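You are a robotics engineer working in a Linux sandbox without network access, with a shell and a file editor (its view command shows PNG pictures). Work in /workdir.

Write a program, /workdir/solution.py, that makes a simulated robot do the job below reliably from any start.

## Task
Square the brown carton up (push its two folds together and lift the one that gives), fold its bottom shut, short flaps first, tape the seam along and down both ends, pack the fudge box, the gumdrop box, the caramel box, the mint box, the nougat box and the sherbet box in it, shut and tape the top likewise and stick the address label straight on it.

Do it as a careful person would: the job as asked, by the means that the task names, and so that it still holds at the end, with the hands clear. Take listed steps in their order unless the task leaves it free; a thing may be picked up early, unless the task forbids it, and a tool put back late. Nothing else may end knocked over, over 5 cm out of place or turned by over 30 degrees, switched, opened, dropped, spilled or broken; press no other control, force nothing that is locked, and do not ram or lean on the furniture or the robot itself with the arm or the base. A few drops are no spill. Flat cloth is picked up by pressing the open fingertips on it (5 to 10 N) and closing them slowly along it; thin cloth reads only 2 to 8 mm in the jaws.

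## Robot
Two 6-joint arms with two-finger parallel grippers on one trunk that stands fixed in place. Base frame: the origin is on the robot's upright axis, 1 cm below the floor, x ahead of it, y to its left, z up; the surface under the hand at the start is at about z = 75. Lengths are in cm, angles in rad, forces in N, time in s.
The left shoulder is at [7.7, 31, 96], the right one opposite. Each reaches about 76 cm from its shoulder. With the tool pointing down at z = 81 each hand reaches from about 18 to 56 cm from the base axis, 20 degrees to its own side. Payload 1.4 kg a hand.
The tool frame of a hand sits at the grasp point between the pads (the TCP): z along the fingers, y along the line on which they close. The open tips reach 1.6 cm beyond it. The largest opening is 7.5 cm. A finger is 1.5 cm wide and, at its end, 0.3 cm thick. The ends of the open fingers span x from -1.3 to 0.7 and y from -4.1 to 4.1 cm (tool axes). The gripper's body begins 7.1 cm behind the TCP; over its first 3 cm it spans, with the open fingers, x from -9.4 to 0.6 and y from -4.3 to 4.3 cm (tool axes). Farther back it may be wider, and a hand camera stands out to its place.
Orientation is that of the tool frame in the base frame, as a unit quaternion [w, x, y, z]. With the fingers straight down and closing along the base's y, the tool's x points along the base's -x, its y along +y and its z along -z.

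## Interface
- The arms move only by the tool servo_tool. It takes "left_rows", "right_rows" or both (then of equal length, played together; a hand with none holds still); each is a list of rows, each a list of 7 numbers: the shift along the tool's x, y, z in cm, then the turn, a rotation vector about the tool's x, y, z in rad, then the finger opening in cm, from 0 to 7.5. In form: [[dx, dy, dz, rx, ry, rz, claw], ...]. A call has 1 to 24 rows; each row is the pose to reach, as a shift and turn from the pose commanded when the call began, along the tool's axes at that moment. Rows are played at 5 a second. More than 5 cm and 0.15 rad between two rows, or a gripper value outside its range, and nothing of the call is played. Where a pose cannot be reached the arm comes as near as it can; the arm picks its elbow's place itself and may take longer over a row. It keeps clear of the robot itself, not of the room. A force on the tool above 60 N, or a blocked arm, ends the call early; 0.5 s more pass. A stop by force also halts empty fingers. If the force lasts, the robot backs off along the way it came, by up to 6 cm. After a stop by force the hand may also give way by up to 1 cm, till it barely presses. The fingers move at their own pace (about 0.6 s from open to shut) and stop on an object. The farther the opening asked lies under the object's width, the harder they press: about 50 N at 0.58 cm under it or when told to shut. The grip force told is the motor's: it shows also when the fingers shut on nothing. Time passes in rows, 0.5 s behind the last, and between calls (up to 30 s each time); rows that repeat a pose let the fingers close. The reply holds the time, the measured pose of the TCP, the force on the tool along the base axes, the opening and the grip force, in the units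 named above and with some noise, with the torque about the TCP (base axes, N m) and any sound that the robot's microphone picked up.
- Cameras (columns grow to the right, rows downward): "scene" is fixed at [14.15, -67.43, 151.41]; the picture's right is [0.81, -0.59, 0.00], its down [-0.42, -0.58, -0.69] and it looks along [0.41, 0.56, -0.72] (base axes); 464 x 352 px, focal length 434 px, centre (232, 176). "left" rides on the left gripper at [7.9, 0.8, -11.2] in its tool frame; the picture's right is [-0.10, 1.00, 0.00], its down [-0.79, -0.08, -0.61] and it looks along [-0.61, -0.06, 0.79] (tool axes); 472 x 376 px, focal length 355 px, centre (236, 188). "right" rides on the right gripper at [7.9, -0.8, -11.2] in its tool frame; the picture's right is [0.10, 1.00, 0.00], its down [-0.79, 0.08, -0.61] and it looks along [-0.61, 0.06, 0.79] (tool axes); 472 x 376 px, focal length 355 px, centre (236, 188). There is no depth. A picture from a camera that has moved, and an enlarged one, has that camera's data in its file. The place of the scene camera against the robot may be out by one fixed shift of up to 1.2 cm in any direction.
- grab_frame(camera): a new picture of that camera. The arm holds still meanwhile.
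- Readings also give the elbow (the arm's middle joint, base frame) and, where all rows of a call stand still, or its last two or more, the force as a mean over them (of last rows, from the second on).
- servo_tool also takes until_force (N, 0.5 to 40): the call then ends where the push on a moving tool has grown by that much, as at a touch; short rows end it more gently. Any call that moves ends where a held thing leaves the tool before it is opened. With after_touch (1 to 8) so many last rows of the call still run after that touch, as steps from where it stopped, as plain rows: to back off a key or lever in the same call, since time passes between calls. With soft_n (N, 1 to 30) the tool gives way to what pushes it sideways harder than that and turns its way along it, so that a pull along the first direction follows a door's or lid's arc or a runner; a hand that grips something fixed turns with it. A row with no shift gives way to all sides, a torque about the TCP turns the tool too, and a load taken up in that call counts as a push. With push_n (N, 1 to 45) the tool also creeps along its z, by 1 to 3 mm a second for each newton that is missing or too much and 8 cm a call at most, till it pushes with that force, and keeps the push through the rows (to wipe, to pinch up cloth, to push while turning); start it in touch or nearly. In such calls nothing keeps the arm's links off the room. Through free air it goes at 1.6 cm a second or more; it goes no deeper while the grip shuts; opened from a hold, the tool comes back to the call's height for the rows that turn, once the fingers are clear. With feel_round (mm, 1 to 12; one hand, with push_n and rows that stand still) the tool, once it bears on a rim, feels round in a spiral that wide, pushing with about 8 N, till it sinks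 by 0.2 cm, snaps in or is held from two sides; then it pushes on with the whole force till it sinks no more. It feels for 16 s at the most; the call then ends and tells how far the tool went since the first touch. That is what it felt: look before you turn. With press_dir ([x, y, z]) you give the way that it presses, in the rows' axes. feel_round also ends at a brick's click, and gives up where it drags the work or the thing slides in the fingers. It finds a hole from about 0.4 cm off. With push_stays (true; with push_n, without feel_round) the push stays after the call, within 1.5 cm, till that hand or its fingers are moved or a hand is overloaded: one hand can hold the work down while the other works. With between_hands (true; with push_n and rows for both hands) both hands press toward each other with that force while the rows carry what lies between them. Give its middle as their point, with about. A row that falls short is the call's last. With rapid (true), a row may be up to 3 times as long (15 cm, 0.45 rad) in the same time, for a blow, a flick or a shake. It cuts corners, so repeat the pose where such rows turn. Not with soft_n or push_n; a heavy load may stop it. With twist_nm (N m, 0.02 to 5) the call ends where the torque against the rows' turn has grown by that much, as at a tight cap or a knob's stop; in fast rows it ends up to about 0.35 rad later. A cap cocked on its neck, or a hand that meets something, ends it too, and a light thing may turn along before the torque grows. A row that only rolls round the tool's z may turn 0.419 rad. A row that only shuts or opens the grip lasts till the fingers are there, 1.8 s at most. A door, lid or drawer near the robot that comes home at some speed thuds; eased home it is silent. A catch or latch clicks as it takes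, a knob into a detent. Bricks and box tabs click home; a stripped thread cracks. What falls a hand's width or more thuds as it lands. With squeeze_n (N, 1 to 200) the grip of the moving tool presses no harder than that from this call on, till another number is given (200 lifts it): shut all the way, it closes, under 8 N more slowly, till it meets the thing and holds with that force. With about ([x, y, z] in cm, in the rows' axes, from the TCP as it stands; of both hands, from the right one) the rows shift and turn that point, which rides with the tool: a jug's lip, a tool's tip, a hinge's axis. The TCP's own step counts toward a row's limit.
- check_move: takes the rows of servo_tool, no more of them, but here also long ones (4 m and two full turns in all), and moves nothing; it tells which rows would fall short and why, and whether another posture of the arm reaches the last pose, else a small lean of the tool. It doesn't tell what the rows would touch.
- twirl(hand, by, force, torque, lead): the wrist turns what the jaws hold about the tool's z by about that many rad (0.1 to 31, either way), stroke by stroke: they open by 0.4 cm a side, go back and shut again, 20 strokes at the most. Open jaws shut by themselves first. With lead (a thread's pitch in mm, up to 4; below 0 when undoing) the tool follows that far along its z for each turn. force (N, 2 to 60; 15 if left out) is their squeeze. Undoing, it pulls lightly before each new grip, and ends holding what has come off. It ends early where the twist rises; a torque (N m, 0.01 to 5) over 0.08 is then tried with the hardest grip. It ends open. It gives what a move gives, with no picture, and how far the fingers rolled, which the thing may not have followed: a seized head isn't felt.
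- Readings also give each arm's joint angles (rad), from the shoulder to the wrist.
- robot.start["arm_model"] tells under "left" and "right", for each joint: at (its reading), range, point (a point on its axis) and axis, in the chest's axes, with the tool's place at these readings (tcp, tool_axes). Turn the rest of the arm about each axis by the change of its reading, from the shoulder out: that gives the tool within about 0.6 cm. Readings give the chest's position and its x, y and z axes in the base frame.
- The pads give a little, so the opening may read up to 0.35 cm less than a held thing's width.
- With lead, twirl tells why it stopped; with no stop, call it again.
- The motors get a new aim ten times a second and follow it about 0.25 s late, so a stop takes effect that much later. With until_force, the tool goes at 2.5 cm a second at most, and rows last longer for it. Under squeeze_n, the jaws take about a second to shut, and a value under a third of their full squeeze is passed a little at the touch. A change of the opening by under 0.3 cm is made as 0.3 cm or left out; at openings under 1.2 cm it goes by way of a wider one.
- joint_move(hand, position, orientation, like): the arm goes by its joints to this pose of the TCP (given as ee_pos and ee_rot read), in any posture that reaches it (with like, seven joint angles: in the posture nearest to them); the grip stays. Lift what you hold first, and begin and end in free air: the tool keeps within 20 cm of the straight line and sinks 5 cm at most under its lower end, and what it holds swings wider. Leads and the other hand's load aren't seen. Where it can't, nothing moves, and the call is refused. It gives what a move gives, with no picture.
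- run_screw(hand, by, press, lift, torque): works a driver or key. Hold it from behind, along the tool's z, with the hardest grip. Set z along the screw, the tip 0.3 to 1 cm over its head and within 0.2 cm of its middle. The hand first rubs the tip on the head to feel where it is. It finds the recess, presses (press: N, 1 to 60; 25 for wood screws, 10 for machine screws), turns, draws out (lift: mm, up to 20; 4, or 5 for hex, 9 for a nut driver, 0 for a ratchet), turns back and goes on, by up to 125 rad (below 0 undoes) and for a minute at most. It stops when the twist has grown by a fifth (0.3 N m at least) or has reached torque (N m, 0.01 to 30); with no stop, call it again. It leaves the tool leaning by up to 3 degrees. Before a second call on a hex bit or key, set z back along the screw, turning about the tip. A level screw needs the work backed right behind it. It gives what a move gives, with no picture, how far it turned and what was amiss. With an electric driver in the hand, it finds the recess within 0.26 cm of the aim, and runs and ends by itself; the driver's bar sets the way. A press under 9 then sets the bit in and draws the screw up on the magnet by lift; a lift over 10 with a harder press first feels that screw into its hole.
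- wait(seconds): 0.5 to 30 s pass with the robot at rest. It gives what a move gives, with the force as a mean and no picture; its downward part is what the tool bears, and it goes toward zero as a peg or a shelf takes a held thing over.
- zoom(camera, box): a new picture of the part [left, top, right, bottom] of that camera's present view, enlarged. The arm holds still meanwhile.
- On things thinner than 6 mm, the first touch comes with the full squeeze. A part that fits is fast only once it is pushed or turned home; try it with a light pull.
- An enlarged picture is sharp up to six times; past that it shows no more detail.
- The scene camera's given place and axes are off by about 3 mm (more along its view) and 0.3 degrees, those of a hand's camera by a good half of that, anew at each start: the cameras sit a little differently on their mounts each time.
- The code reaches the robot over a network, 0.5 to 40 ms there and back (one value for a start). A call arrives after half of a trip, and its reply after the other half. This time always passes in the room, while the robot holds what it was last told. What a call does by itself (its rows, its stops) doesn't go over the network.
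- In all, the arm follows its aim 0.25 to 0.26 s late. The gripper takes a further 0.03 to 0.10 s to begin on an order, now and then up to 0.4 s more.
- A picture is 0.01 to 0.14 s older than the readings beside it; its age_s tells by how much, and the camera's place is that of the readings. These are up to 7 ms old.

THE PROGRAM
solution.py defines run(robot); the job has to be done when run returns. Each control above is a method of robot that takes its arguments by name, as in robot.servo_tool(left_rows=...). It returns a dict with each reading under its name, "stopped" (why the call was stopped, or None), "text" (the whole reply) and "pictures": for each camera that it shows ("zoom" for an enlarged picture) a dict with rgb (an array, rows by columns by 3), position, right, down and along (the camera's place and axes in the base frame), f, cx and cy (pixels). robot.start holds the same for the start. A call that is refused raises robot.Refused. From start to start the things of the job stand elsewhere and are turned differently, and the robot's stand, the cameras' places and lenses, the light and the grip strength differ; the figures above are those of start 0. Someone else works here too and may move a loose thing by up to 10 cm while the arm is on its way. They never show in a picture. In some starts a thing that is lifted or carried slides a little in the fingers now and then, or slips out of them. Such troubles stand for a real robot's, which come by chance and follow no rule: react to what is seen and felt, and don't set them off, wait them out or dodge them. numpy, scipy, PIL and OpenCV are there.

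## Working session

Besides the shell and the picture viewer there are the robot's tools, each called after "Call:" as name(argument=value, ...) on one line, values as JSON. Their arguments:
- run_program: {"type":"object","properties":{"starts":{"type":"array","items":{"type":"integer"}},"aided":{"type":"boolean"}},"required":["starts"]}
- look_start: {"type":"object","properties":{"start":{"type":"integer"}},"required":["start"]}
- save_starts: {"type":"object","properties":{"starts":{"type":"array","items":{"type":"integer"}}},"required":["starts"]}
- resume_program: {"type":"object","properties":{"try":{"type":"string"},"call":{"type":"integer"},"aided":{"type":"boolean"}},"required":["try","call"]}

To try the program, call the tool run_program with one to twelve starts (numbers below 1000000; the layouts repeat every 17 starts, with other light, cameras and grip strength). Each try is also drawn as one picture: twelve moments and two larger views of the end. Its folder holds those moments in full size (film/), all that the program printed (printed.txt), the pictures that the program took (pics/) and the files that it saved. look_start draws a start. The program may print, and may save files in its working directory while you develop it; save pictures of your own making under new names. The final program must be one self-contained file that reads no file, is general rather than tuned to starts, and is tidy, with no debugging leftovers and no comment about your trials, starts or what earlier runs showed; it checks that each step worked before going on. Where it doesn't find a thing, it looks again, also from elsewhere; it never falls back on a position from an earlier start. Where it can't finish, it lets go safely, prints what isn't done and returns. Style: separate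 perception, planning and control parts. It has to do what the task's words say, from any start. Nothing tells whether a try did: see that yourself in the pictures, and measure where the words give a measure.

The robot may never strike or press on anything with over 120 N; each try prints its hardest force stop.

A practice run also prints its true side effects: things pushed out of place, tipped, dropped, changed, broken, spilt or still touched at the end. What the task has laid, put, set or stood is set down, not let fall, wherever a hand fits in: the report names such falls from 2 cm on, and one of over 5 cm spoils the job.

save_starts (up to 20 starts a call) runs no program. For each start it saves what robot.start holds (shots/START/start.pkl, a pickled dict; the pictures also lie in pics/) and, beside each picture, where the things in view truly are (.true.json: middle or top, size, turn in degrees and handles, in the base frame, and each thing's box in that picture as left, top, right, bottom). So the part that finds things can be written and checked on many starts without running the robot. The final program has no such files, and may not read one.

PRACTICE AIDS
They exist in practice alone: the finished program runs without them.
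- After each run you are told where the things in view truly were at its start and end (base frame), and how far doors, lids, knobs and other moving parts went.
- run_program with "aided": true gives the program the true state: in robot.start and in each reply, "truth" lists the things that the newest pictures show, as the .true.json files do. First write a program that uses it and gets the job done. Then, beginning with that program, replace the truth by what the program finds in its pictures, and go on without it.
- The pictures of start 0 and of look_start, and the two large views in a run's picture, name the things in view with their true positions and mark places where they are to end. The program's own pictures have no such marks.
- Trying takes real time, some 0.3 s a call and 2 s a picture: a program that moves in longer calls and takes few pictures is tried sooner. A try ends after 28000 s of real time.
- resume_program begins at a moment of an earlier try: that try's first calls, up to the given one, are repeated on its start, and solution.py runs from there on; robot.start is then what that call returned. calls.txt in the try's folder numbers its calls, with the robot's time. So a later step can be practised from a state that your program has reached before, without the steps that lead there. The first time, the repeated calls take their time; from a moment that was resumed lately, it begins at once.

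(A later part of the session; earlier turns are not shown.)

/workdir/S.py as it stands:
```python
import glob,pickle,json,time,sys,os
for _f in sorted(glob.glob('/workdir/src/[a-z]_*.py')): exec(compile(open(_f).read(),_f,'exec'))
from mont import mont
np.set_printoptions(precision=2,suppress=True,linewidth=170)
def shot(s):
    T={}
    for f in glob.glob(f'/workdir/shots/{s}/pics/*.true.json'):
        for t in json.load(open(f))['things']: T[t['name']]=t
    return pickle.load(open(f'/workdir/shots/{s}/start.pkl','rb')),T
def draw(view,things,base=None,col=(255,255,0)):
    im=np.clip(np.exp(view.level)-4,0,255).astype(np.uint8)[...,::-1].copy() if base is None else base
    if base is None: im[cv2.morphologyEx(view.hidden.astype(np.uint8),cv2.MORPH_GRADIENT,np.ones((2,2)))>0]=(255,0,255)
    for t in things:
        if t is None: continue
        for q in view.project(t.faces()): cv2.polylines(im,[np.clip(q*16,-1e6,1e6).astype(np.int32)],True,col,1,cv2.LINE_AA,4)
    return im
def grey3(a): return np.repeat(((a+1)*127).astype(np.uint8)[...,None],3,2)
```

Call:
resume_program(try="072_start13", call=790, aided=true)

```text
start 13: the program ran to its end; ended at 1399 s after 15 calls; force stops 0; side effects: parcel nougat broken; parcel sherbets broken; parcel label is still touched; picture: runs/073_start13/film.png
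truly, at the start (base frame, cm): brown carton middle [40.6, -4.5, 73.3], turned -95.0 degrees; fudge box middle [58.2, 24.9, 74.7], turned 73.0 degrees; brown carton inside top [36.2, -4.1, 81.9], turned -95.0 degrees; gumdrop box middle [30.4, 27.7, 74.4], turned 48.0 degrees; caramel box middle [35.7, 16.3, 74.6], turned -63.0 degrees; mint box middle [46.1, 28.1, 74.2], turned 93.0 degrees; nougat box middle [65.1, 12.2, 74.4], turned 136.0 degrees; sherbet box middle [58.8, -7.6, 74.5], turned -169.0 degrees; address label middle [55.5, -41.4, 80.6], turned -95.0 degrees; brown carton left bottom flap middle [32.0, -0.2, 74.0], turned to 0.0 degrees (shut 90.0, open 0.0); brown carton left wall middle [40.9, -1.0, 74.0], turned to 2.0 degrees (shut 90.0, open 0.0); brown carton front bottom flap middle [31.3, -3.7, 73.3], turned to 0.0 degrees (shut 90.0, open 0.0); brown carton back bottom flap middle [29.8, -20.6, 74.2], turned to 0.0 degrees (shut 90.0, open 0.0); brown carton left top flap middle [49.9, -1.7, 74.0], turned to 0.0 degrees (shut 90.0, open 0.0); brown carton right bottom flap middle [29.9, -24.1, 73.6], turned to -0.0 degrees (shut 90.0, open 0.0); brown carton back wall middle [39.2, -21.4, 74.2], turned to 178.0 degrees (shut 90.0, open 0.0)
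truly, at the end (base frame, cm): brown carton middle [45.9, 12.1, 78.3], turned -31.0 degrees; address label middle [39.3, 1.2, 83.8], turned -121.0 degrees; brown carton back top flap middle [39.4, 0.8, 83.4], turned to 90.2 degrees (shut 90.0, open 0.0); brown carton left top flap middle [34.8, 8.7, 82.8], turned to 92.6 degrees (shut 90.0, open 0.0); brown carton right top flap middle [48.2, 0.5, 83.0], turned to 90.0 degrees (shut 90.0, open 0.0); brown carton front top flap middle [43.6, 8.4, 83.4], turned to 90.2 degrees (shut 90.0, open 0.0); brown carton back wall middle [37.1, -2.9, 78.3], turned to 91.0 degrees (shut 90.0, open 0.0); brown carton left wall middle [31.1, 10.9, 78.3], turned to 89.0 degrees (shut 90.0, open 0.0); brown carton right wall middle [51.9, -1.7, 78.3], turned to 89.0 degrees (shut 90.0, open 0.0); leaflet middle [83.0, -6.6, 86.4], turned -95.0 degrees
truly, parts that move: brown carton left bottom flap turns from 90 (shut) to 0 (open) degrees: 0 at the start, 0 to 0 on the way, 0 at the end; brown carton left wall turns from 90 (shut) to 0 (open) degrees: 2 at the start, 2 to 89 on the way, 89 at the end; brown carton front bottom flap turns from 90 (shut) to 0 (open) degrees: 0 at the start, 0 to 0 on the way, 0 at the end; brown carton back bottom flap turns from 90 (shut) to 0 (open) degrees: 0 at the start, 0 to 0 on the way, 0 at the end; brown carton left top flap turns from 90 (shut) to 0 (open) degrees: 0 at the start, 0 to 92.6 on the way, 92.6 at the end; brown carton right bottom flap turns from 90 (shut) to 0 (open) degrees: -0 at the start, -0 to -0 on the way, -0 at the end; brown carton back wall turns from 90 (shut) to 0 (open) degrees: 178 at the start, 91 to 178 on the way, 91 at the end; brown carton front top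 flap turns from 90 (shut) to 0 (open) degrees: 90.3 at the start, 90.2 to 90.3 on the way, 90.2 at the end
[ 0.84 -0.26  0.88]
   792 a label [39.7  1.2 88.4] yaw -29.0 tilt 40 [7.6, 11.4, 0.0] [84.5, 91.4] tip [37.4  2.  90.6] gap 0.04 F [0.3, 2.3, -0.2]
   794 b label [40.1  1.1 86.9] yaw -30.0 tilt 33 [7.6, 11.4, 0.0] [83.5, 89.4] tip [37.2  2.2 88.5] gap 0.04 F [-0.3, -3.7, 0.4]
   796 c label [39.8  1.2 85.4] yaw -30.0 tilt 13 [7.6, 11.4, 0.0] [83.5, 86.4] tip [36.4  2.5 85.5] gap 0.04 F [0.9, -2.4, 0.2]
   799 pin label [39.7  1.2 85.4] yaw -30.0 tilt 16 [7.6, 11.4, 0.0] [83.5, 86.4] tip [36.4  2.5 85.5] gap 0.04 F [-0.4, -1.1, 0.4]
#31 e3 @799 0s
   801 open label [39.6  1.2 85.1] yaw -31.0 tilt 12 [7.6, 11.4, 0.0] [83.5, 85.8] tip [36.4  2.5 85.7] gap 1.44 F [0.8, -3.8, 0.4]
   803 b2 label [39.6  1.3 84.7] yaw -31.0 tilt 8 [7.6, 11.4, 0.0] [83.5, 85.2] tip [34.8  3.6 85.9] gap 1.44 F [0.6, -4.5, 0.6]
   805 b4 label [39.5  1.3 84.2] yaw -31.0 tilt 6 [7.6, 11.4, 0.0] [83.5, 84.1] tip [33.2  4.5 86.6] gap 1.44 F [0.6, -4.0, 0.6]
#32 e4 @805 0s
```

```bash
cd /workdir && ./dm 073 4 0.8
```

```text
(no output)
```

View /workdir/tmp/m.png

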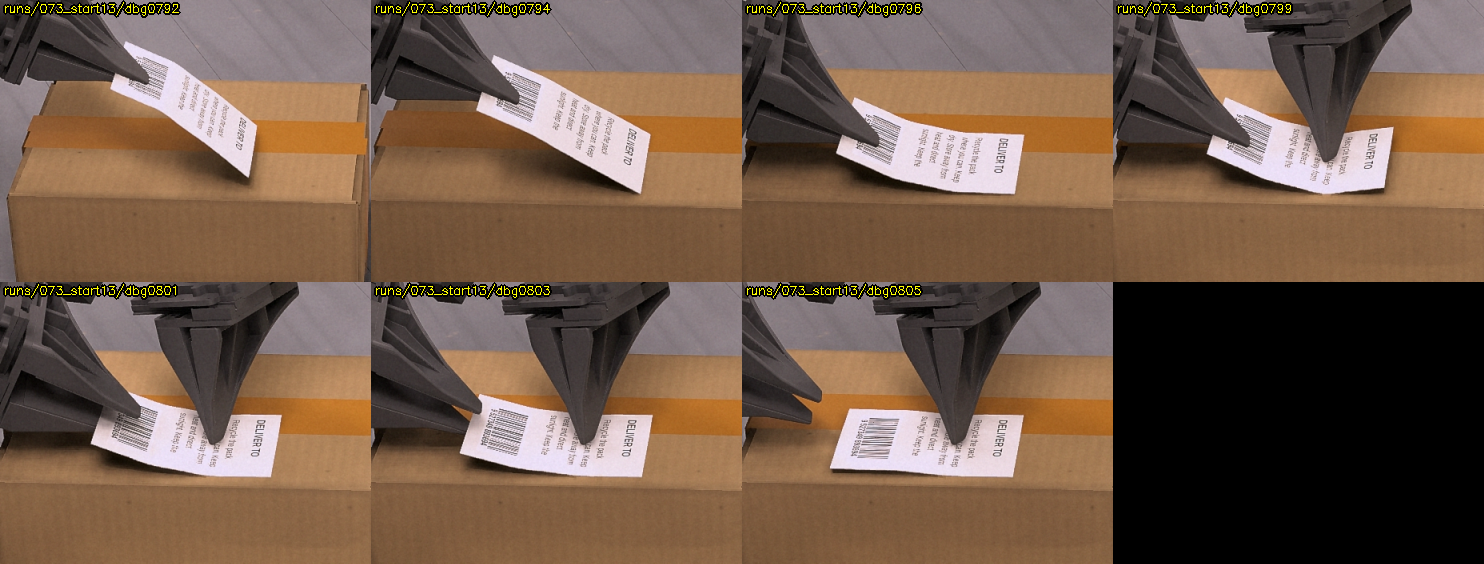

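```bash
cd /workdir
sed -n 1,23p src/g_plans.py; sed -n 48,132p src/g_plans.py | grep -A14 "def plan_gun_rest\|def plan_rolling_spot"; sed -n 200,337p src/g_plans.py
```

```text
# =============================================================================================
# Planning: where to work, and how to take hold of each thing
# =============================================================================================

def from_above(tools, height):
    """Paths that come straight down to the tool poses."""
    return np.stack([shift(z=height) @ tools, tools], -3)


def gun_grasp(hanging):
    """The tool in the gun's frame: plainly from above, or the other way round so that the gun can hang."""
    return shift(10, 0, -0.8) @ (rot_y(165) @ rot_z(180) if hanging else rot_y(175))


def gun_load(grasp):
    return np.c_[apply(inverse(grasp), Gun.BALLS[:, :3]), Gun.BALLS[:, 3]]


def gun_on_seam(carton, along, up, dip):
    """The gun's pose with its roller at this place in the seam's plane; at a dip of 90 it hangs plumb."""
    return carton.frame @ shift(along, 0, up) @ rot_x(90) @ rot_z(-dip) @ pose(-Gun.ROLLER)


def plan_gun_rest(arm, place, spot):
    """Where the gun can lie out of the way, turned so that either grasp reaches it."""
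    x, y, yaw = grid(np.arange(12, 42, 2), np.arange(-76, -44, 2), np.arange(0, 80, 6))
    guns = replace(place.gun, x=x, y=y, yaw=yaw)
    room = room_of(place, place.gun)
    comfort = np.minimum(*(rate_paths(arm, from_above(guns.own_frame @ gun_grasp(hanging), 11), room, OPEN)
                           for hanging in (False, True)))
    ground = np.concatenate([guns.patch((0, 13), (-1, 1)), guns.patch((14, 31), (-4.5, 7.5))], 1)
    merit = (comfort + 0.1 * np.minimum(place.inside_edges(guns.patch((11, 27), (-2, 5))).min(1), 5)
             + 0.1 * np.minimum(distance_to(place.things(place.gun), ground).min(1), 4)
             + 0.015 * np.minimum(norm(ground - spot.point(14, 0, 0)).min(1), 22)
             - 0.004 * norm(guns.point(15, 0, 0) - place.gun.point(15, 0, 0)))
    return guns.moved_to(guns.frame[best_of(merit, 'lay the tape gun down within reach')])


--
def plan_rolling_spot(place, spot):
    """Where the carton comes to lie when it has been drawn back and rolled away from the robot."""
    x, y, yaw = grid(np.arange(38, 56), np.arange(-10, 11, 2), np.arange(-85, -29, 5))
    goals = replace(spot, x=x, y=y, yaw=yaw, lying=True, other_end_shut=True)
    ground = goals.patch((-12.5, 12.5), (-26, 9.5))
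    space = np.min([distance_to([place.label, place.board], ground).min(1), PEDESTAL.distance(ground + 9 * UP).min(1),
                    place.inside_edges(goals.patch((-11, 11), (-9.5, -9))).min(1)], 0)
    merit = np.minimum(space, 2.5) - 0.03 * np.abs(yaw - spot.yaw + 18) - 0.1 * np.hypot(x - spot.x - 2, y - spot.y - 7)
    return goals.moved_to(goals.frame[merit.argmax()])


def fold_touch(carton, hand, pitch, corner=0., up=0., out=0.):
    """A fingertip at the lying carton's left fold, or at its right one as that swings up to `corner`."""
    half = (carton.length + carton.width * cos(carton.corner)) / 2
    along = -half - CARD - out if hand == 'left' else carton.length - half + carton.width * cos(corner) + 2 * CARD + out
    return plan_touch(arm, frames, rooms, -SIDE[hand] * ROLLING_SQUEEZE * X, slippery=True)


def box_grasps(box, along, pitch, flip, roll=0, skew=0):
    """Tool poses in the box's frame, with the fingertips just over the table and the pads about `along` the box."""
    up = max(0.2, box.size[2] - 3.2) + 0.9 * np.abs(sin(pitch)) + 4 * np.abs(sin(roll))
    tip = shift(along, 0, up) @ rot_z(flip + skew) @ shift(-1.2 * sin(pitch)) @ rot_x(roll) @ rot_y(180 + pitch)
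    return tip @ pose(-FINGERTIP)


def box_load(box, in_tool):
    """Balls that cover a box whose frame has this pose in the tool's."""
    radius = box.size[2] / 2
    return np.c_[apply(in_tool, rectangle(*np.abs(box.size[:2] - 2 * radius)) + radius * UP), np.full(4, radius + 0.3)]


def rate_picks(arm, box, room):
    """The grasps that can be had: their values, the pose that gets each, and its comfort.

    The hand may come a little askew, as the closing fingers turn the box straight.
    """
    along, pitch, flip = grid(np.linspace(-1, 1, 7) * (box.size[0] / 2 - 1.5), np.arange(-78, 79, 6), [0, 180])
    roll, skew = grid([0, -10, 10], [0, -8, 8, -16, 16, -24, 24])
    picks = box.frame @ box_grasps(box, along[:, None], pitch[:, None], flip[:, None], roll, skew)
    comfort = rate_paths(arm, from_above(picks.reshape(-1, 4, 4), 5), room.plus(grasped=box.blocks()), OPEN, 0)
    comfort = comfort.reshape(picks.shape[:2]) - 0.012 * np.abs(roll) - 0.0003 * skew ** 2
    comfort[np.abs(along)[:, None] + 2.5 * np.abs(sin(skew)) > box.size[0] / 2 - 1.3] = -np.inf
    usable = np.flatnonzero(np.isfinite(comfort).any(1))
    return (np.array([along, pitch, flip])[:, usable], picks[usable, comfort[usable].argmax(1)],
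            (comfort.max(1) - 0.03 * along ** 2 - 0.001 * np.abs(pitch))[usable])


def plan_transfer(arm, box, goals, merits, room, goal_room, release):
    """The index of the best goal frame, and the poses at which to take the box and to set it down there."""
    grasps, picks, comfort = rate_picks(arm, box, room)
    puts = goals[:, None] @ box_grasps(box, *grasps)
    ease = rate_paths(arm, from_above(puts.reshape(-1, 4, 4), 5), goal_room, release, 0).reshape(puts.shape[:2])
    goal, grasp = np.unravel_index(best_of(ease + merits[:, None] + comfort, 'move the box'), ease.shape)
    return goal, picks[grasp], puts[goal, grasp]


def busy_ground(*areas):
    """Points that cover the areas, each given as a carton and limits in its frame."""
    return np.vstack([carton.patch(along, across) for carton, along, across in areas])


def free_spots(box, place, busy, carton):
    """Frames at the left hand's side that are clear of the busy ground and of the standing carton, with their merits.

    The outermost are best, as they leave room for more boxes.
    """
    x, y, turn = grid(np.arange(20, 62, 1.5), np.arange(14, 66, 1.5), np.arange(-180, 180, 22.5))
    boxes = replace(box, x=x, y=y, table=place.table, yaw=bearing([x - 6, y - 30]) + turn)
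    space = distance_to(place.things(box), boxes.patch((-4, 4), (-4, 4), 4)).min(1)
    apart = np.minimum(cdist(boxes.place, busy).min(1) - 4.5, distance_to([carton], boxes.place) - 9)
    reach = np.hypot(x - 6, y - 30)
    merit = 0.08 * np.minimum(space, 2.5) + 0.005 * np.minimum(apart, 22) - 0.015 * np.abs(reach - np.clip(reach, 27, 47))
    merit[(space < 0.7) | (apart < 0) | (place.inside_edges(boxes.place) < 5)] = -np.inf
    best = np.concatenate([np.flatnonzero(turn == value)[np.argsort(-merit[turn == value])[:60:3]] for value in set(turn)])
    return boxes.frame[best], (merit - 0.4 * sin(turn) ** 2)[best]


def handover_spots(box, carton):
    """Frames on the flat carton where the left hand can take the box over, and the merit of each."""
    along, across, turn = grid([-15, -10, -5], [-5, 0, 5], np.arange(-180, 180, 22.5))
    x, y, top = carton.point(along, across, 3 * CARD).T
    boxes = replace(box, x=x, y=y, table=top, yaw=bearing([x - 6, y - 30]) + turn)
    return boxes.frame, -0.3 * sin(turn) ** 2 - 0.01 * np.hypot(x - 6, y - 30)


def plan_drag(arm, box, place):
    """Where to draw a box that is too far away, and the poses of the fingertip on its top."""
    heading, far = grid(np.arange(-60, 61, 10), [5, 7, 9])
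    toward = bearing([6 - box.x, 30 - box.y]) + heading
    goals = replace(box, x=box.x + far * cos(toward), y=box.y + far * sin(toward))
    space = distance_to(place.things(box), goals.patch((-4, 4), (-3, 3))).min(1)
    goal = box.moved_to(goals.frame[np.argmax(far * cos(heading) + 4 * np.minimum(space, 3))])
    frames = [pose(stop.point(0, 0, box.size[2] + up)) for stop, up in ((box, 4), (box, 0), (goal, 0), (goal, 4))]
    return goal, plan_touch(arm, frames, room_of(place, box), -6 * UP)


def plan_flap_push(arm, hand, name, states, rooms, across=0.):
    """Poses in which a shut fingertip hovers before a short flap, and then has it in each later state of the carton."""
    frames = [states[0].flap_frame(name, getattr(states[0], name) - 22)] + [state.flap_frame(name) for state in states[1:]]
    points = [apply(frame, [0, -0.35, 6.6]) + states[0].way(0, across, 0) for frame in frames]
    return plan_stroke(arm, points, [room.plus(state.blocks()) for room, state in zip(rooms, states)],
                       states[0].way(-0.5 * SIDE[hand], 0, -1))


def plan_flap_press(arm, carton, name, room):
    """Poses in which the open fingers come astride a creased flap, and the outer one's pad takes it down."""
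    along, lean, pitch, flip = grid([0, -2.5, -5], np.arange(-35, 31, 5), np.arange(-50, 51, 5), [0, 180])
    axes, now = (carton.hinge(name) @ rot_x(-lean) @ rot_y(180 - pitch))[:, :3, :3], getattr(carton, name)
    stations = [(now - 16, 11), (now - 15, 7.3), *np.linspace((now - 3, 7.3), (90, 5.8), 5), (45, 11)]
    paths = np.stack([pose(apply(carton.flap_frame(name, angle), [0, -CARD / 2, out]) + carton.way(along, 0, 0), axes)
                      @ shift(y=PINCH_GAP / 2) @ rot_z(flip) @ pose(-FINGERTIP) for angle, out in stations], 1)
    comfort = rate_paths(arm, paths, room.plus(carton.blocks(name + 'LR')), PINCH_GAP, 4)
    return paths[best_of(comfort - 0.004 * np.abs(lean) - 0.002 * np.abs(pitch) + 0.01 * along, 'press the flap down')]


def plan_seam_hold(arm, carton, room):
    """The open fingers with one tip on each shut long flap, near the left end."""
    along, pitch, skew, flip = grid([-6, -7.5, -9], np.arange(0, 51, 5), [0, -10, 10, -20, 20], [0, 180])
    tools = fingertip_at(carton.point(along, 0, carton.top), carton.frame @ rot_z(skew) @ rot_y(180 - pitch) @ rot_z(flip))
    comfort = rate_paths(arm, from_above(tools, 7), room, OPEN)
    return tools[best_of(comfort - 0.003 * np.abs(pitch - 25) - 0.004 * np.abs(skew), 'hold the flaps down')]


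def packing_place(carton, box):
    """The next box as it is to lie, in the carton's frame.

    The right end takes two stacks of two, and the two lowest boxes go before them. The left end stays
    empty, so that its flap can be pushed far in.
    """
    count, (length, width, _) = len(carton.contents), box.size
    side = (1, -1, -1, 1, 1, -1)[count]
    right_end = carton.length / 2 - 0.5
    if count in (1, 3):
        right_end -= carton.contents[0].size[0] + (0.9 if side > 0 else 0.3)
    packed = replace(box, x=right_end - length / 2, y=side * (width / 2 + 0.6), table=2 * CARD, yaw=0)
    if count < 4:
        return packed
    under = carton.contents[1 - side]
    return replace(packed, x=packed.x - 0.4, y=under.y, table=under.table + under.size[2])


def plan_entry(arm, carton, put, room, gap):
    """Poses that lead from above the open flaps down to just over the pose at which a box is set down."""
    local = inverse(carton.frame) @ put
    along, across, pitch = grid(np.arange(-1, 5) - local[0, 3], [0.5, 0.8], np.arange(-15, 41, 5))
    rise = carton.rim + carton.flap + 4.5 - local[2, 3]
    paths = np.stack([carton.frame @ pose(place_of(local) + part * vec(along, -across * local[1, 3], rise))
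                      @ rot_y(-pitch * part ** 2) @ pose(axes=local[:3, :3]) for part in np.linspace(1, 0.15, 7)], 1)
    comfort = rate_paths(arm, paths, room, gap, 0) + rate_paths(arm, paths[:, :-2], room, 0)
    return paths[best_of(comfort - 0.002 * np.abs(pitch), 'get into the carton')]


LABEL_GRIP = 3.8        # from the label's middle to the fingertips that hold its end
```

```bash
cd /workdir && export PYTHONPATH=$PYTHONPATH:. OMP_NUM_THREADS=1 OPENBLAS_NUM_THREADS=1 && cat ed.py && cat dry.py tmp/dry_more.py
```

```text
"""rep(file, old, new) / redef(file, name, text): edit helpers"""
import re,glob
def _f(f): return glob.glob(f'/workdir/src/{f}*.py')[0] if '/' not in f else f
def rep(f,a,b):
    f=_f(f); s=open(f).read(); assert s.count(a)==1,(f,s.count(a),a[:70]); open(f,'w').write(s.replace(a,b))
def redef(f,name,text):
    f=_f(f); L=open(f).read().split('\n'); I=[i for i,l in enumerate(L) if re.match(rf'\s*(def|class) {name}\b',l)]; assert len(I)==1,(f,name,I); i=I[0]
    ind=len(L[i])-len(L[i].lstrip()); j=i+1
    while j<len(L) and (not L[j].strip() or len(L[j])-len(L[j].lstrip())>ind): j+=1
    if text.strip():
        while not L[j-1].strip(): j-=1
    L[i:j]=text.strip('\n').split('\n') if text.strip() else []; open(f,'w').write('\n'.join(L))
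def add(f,text,method=False):
    f=_f(f); s=open(f).read().rstrip('\n'); open(f,'w').write(s+('\n\n' if method else '\n\n\n')+text.strip('\n')+'\n\n\n')
"""kinematic dry run with perfect perception: dry.py [layouts] (from=step)"""
from tmp.g2 import *
import S, traceback
from fake import Fake
from multiprocessing import Pool
S.lag=S.dbg=S.tc=S.tips=lambda *a,**k:""; OUT=[]; S.print=lambda *a,**k:OUT.append(' '.join(map(str,a))) if str(a[0]).startswith(('Trying','!')) else None
class V:
    def __init__(s,F): s.frame=F
Eyes.view=lambda s,cam,box=None:V(s.hands.tool(cam)@hand_camera(cam))
Eyes.still_there=lambda *a:True
def lac(s,hands=HANDS,**k):
    c=s.place.carton; v=[]
    for h in hands:
        if not s.hands.busy(h) and s.hands.load[h] is None: v+=s.glance(h,c.faces().reshape(-1,3).mean(0),(36,52),v) or OUT.append('noview') or []
    return c
Eyes.look_at_carton=lac
def lf(s,thing,find,hands,height):
    v=[]
    for h in hands: v+=s.glance(h,thing.faces().reshape(-1,3).mean(0),np.add((18,30),height),v,steepness=30) or s.glance(h,thing.faces().reshape(-1,3).mean(0),np.add((28,45),height),v,steepness=30)
    if not v: OUT.append('noview '+type(thing).__name__)
    return thing
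Eyes.look_for=lf
exec(open('/workdir/tmp/dry_more.py').read())
_op=Hands.opening
def opening(s,h):
    fr=sys._getframe(1); n=fr.f_code.co_name
    return fr.f_locals['box'].size[1] if 'box' in fr.f_locals else 2.1 if 'gun' in n else .3 if n=='pinch' else _op(s,h)
Hands.opening=opening
def one(n):
    del OUT[:]; R=Fake(n%17); J=S.JOB=Job(R); P=workplace(n); J.place.__dict__.update(P.__dict__); J.eyes.overview=V(pose(R.start['pictures']['scene']['position'])); J.dev={}; t0=time.time(); what=''
    try:
        for h in HANDS: J.hands.travel(h,REST[h],Room(84))
        J.eyes.survey=lambda:None
        for i,(what,step) in enumerate(J.steps()): step()
    except Exception as e: OUT.append(f'FAILED {what} {e!r} '+' < '.join(f'{f.name}:{f.lineno}' for f in traceback.extract_tb(e.__traceback__)[::-1][:5])); J.hands.robot=None; del J.eyes.survey; J.eyes.overview=None; save(f'tmp/dry/fail{n}.pkl',J)
    return f'{n} {f(J.spot) if J.spot else ""} {time.time()-t0:.0f}s '+'; '.join(dict.fromkeys(OUT)).replace('Trying again: ','~')
if __name__=='__main__':
    for o in Pool(2).imap(one,[int(a) for a in sys.argv[1:]] or range(17)): print(o,flush=True)
```

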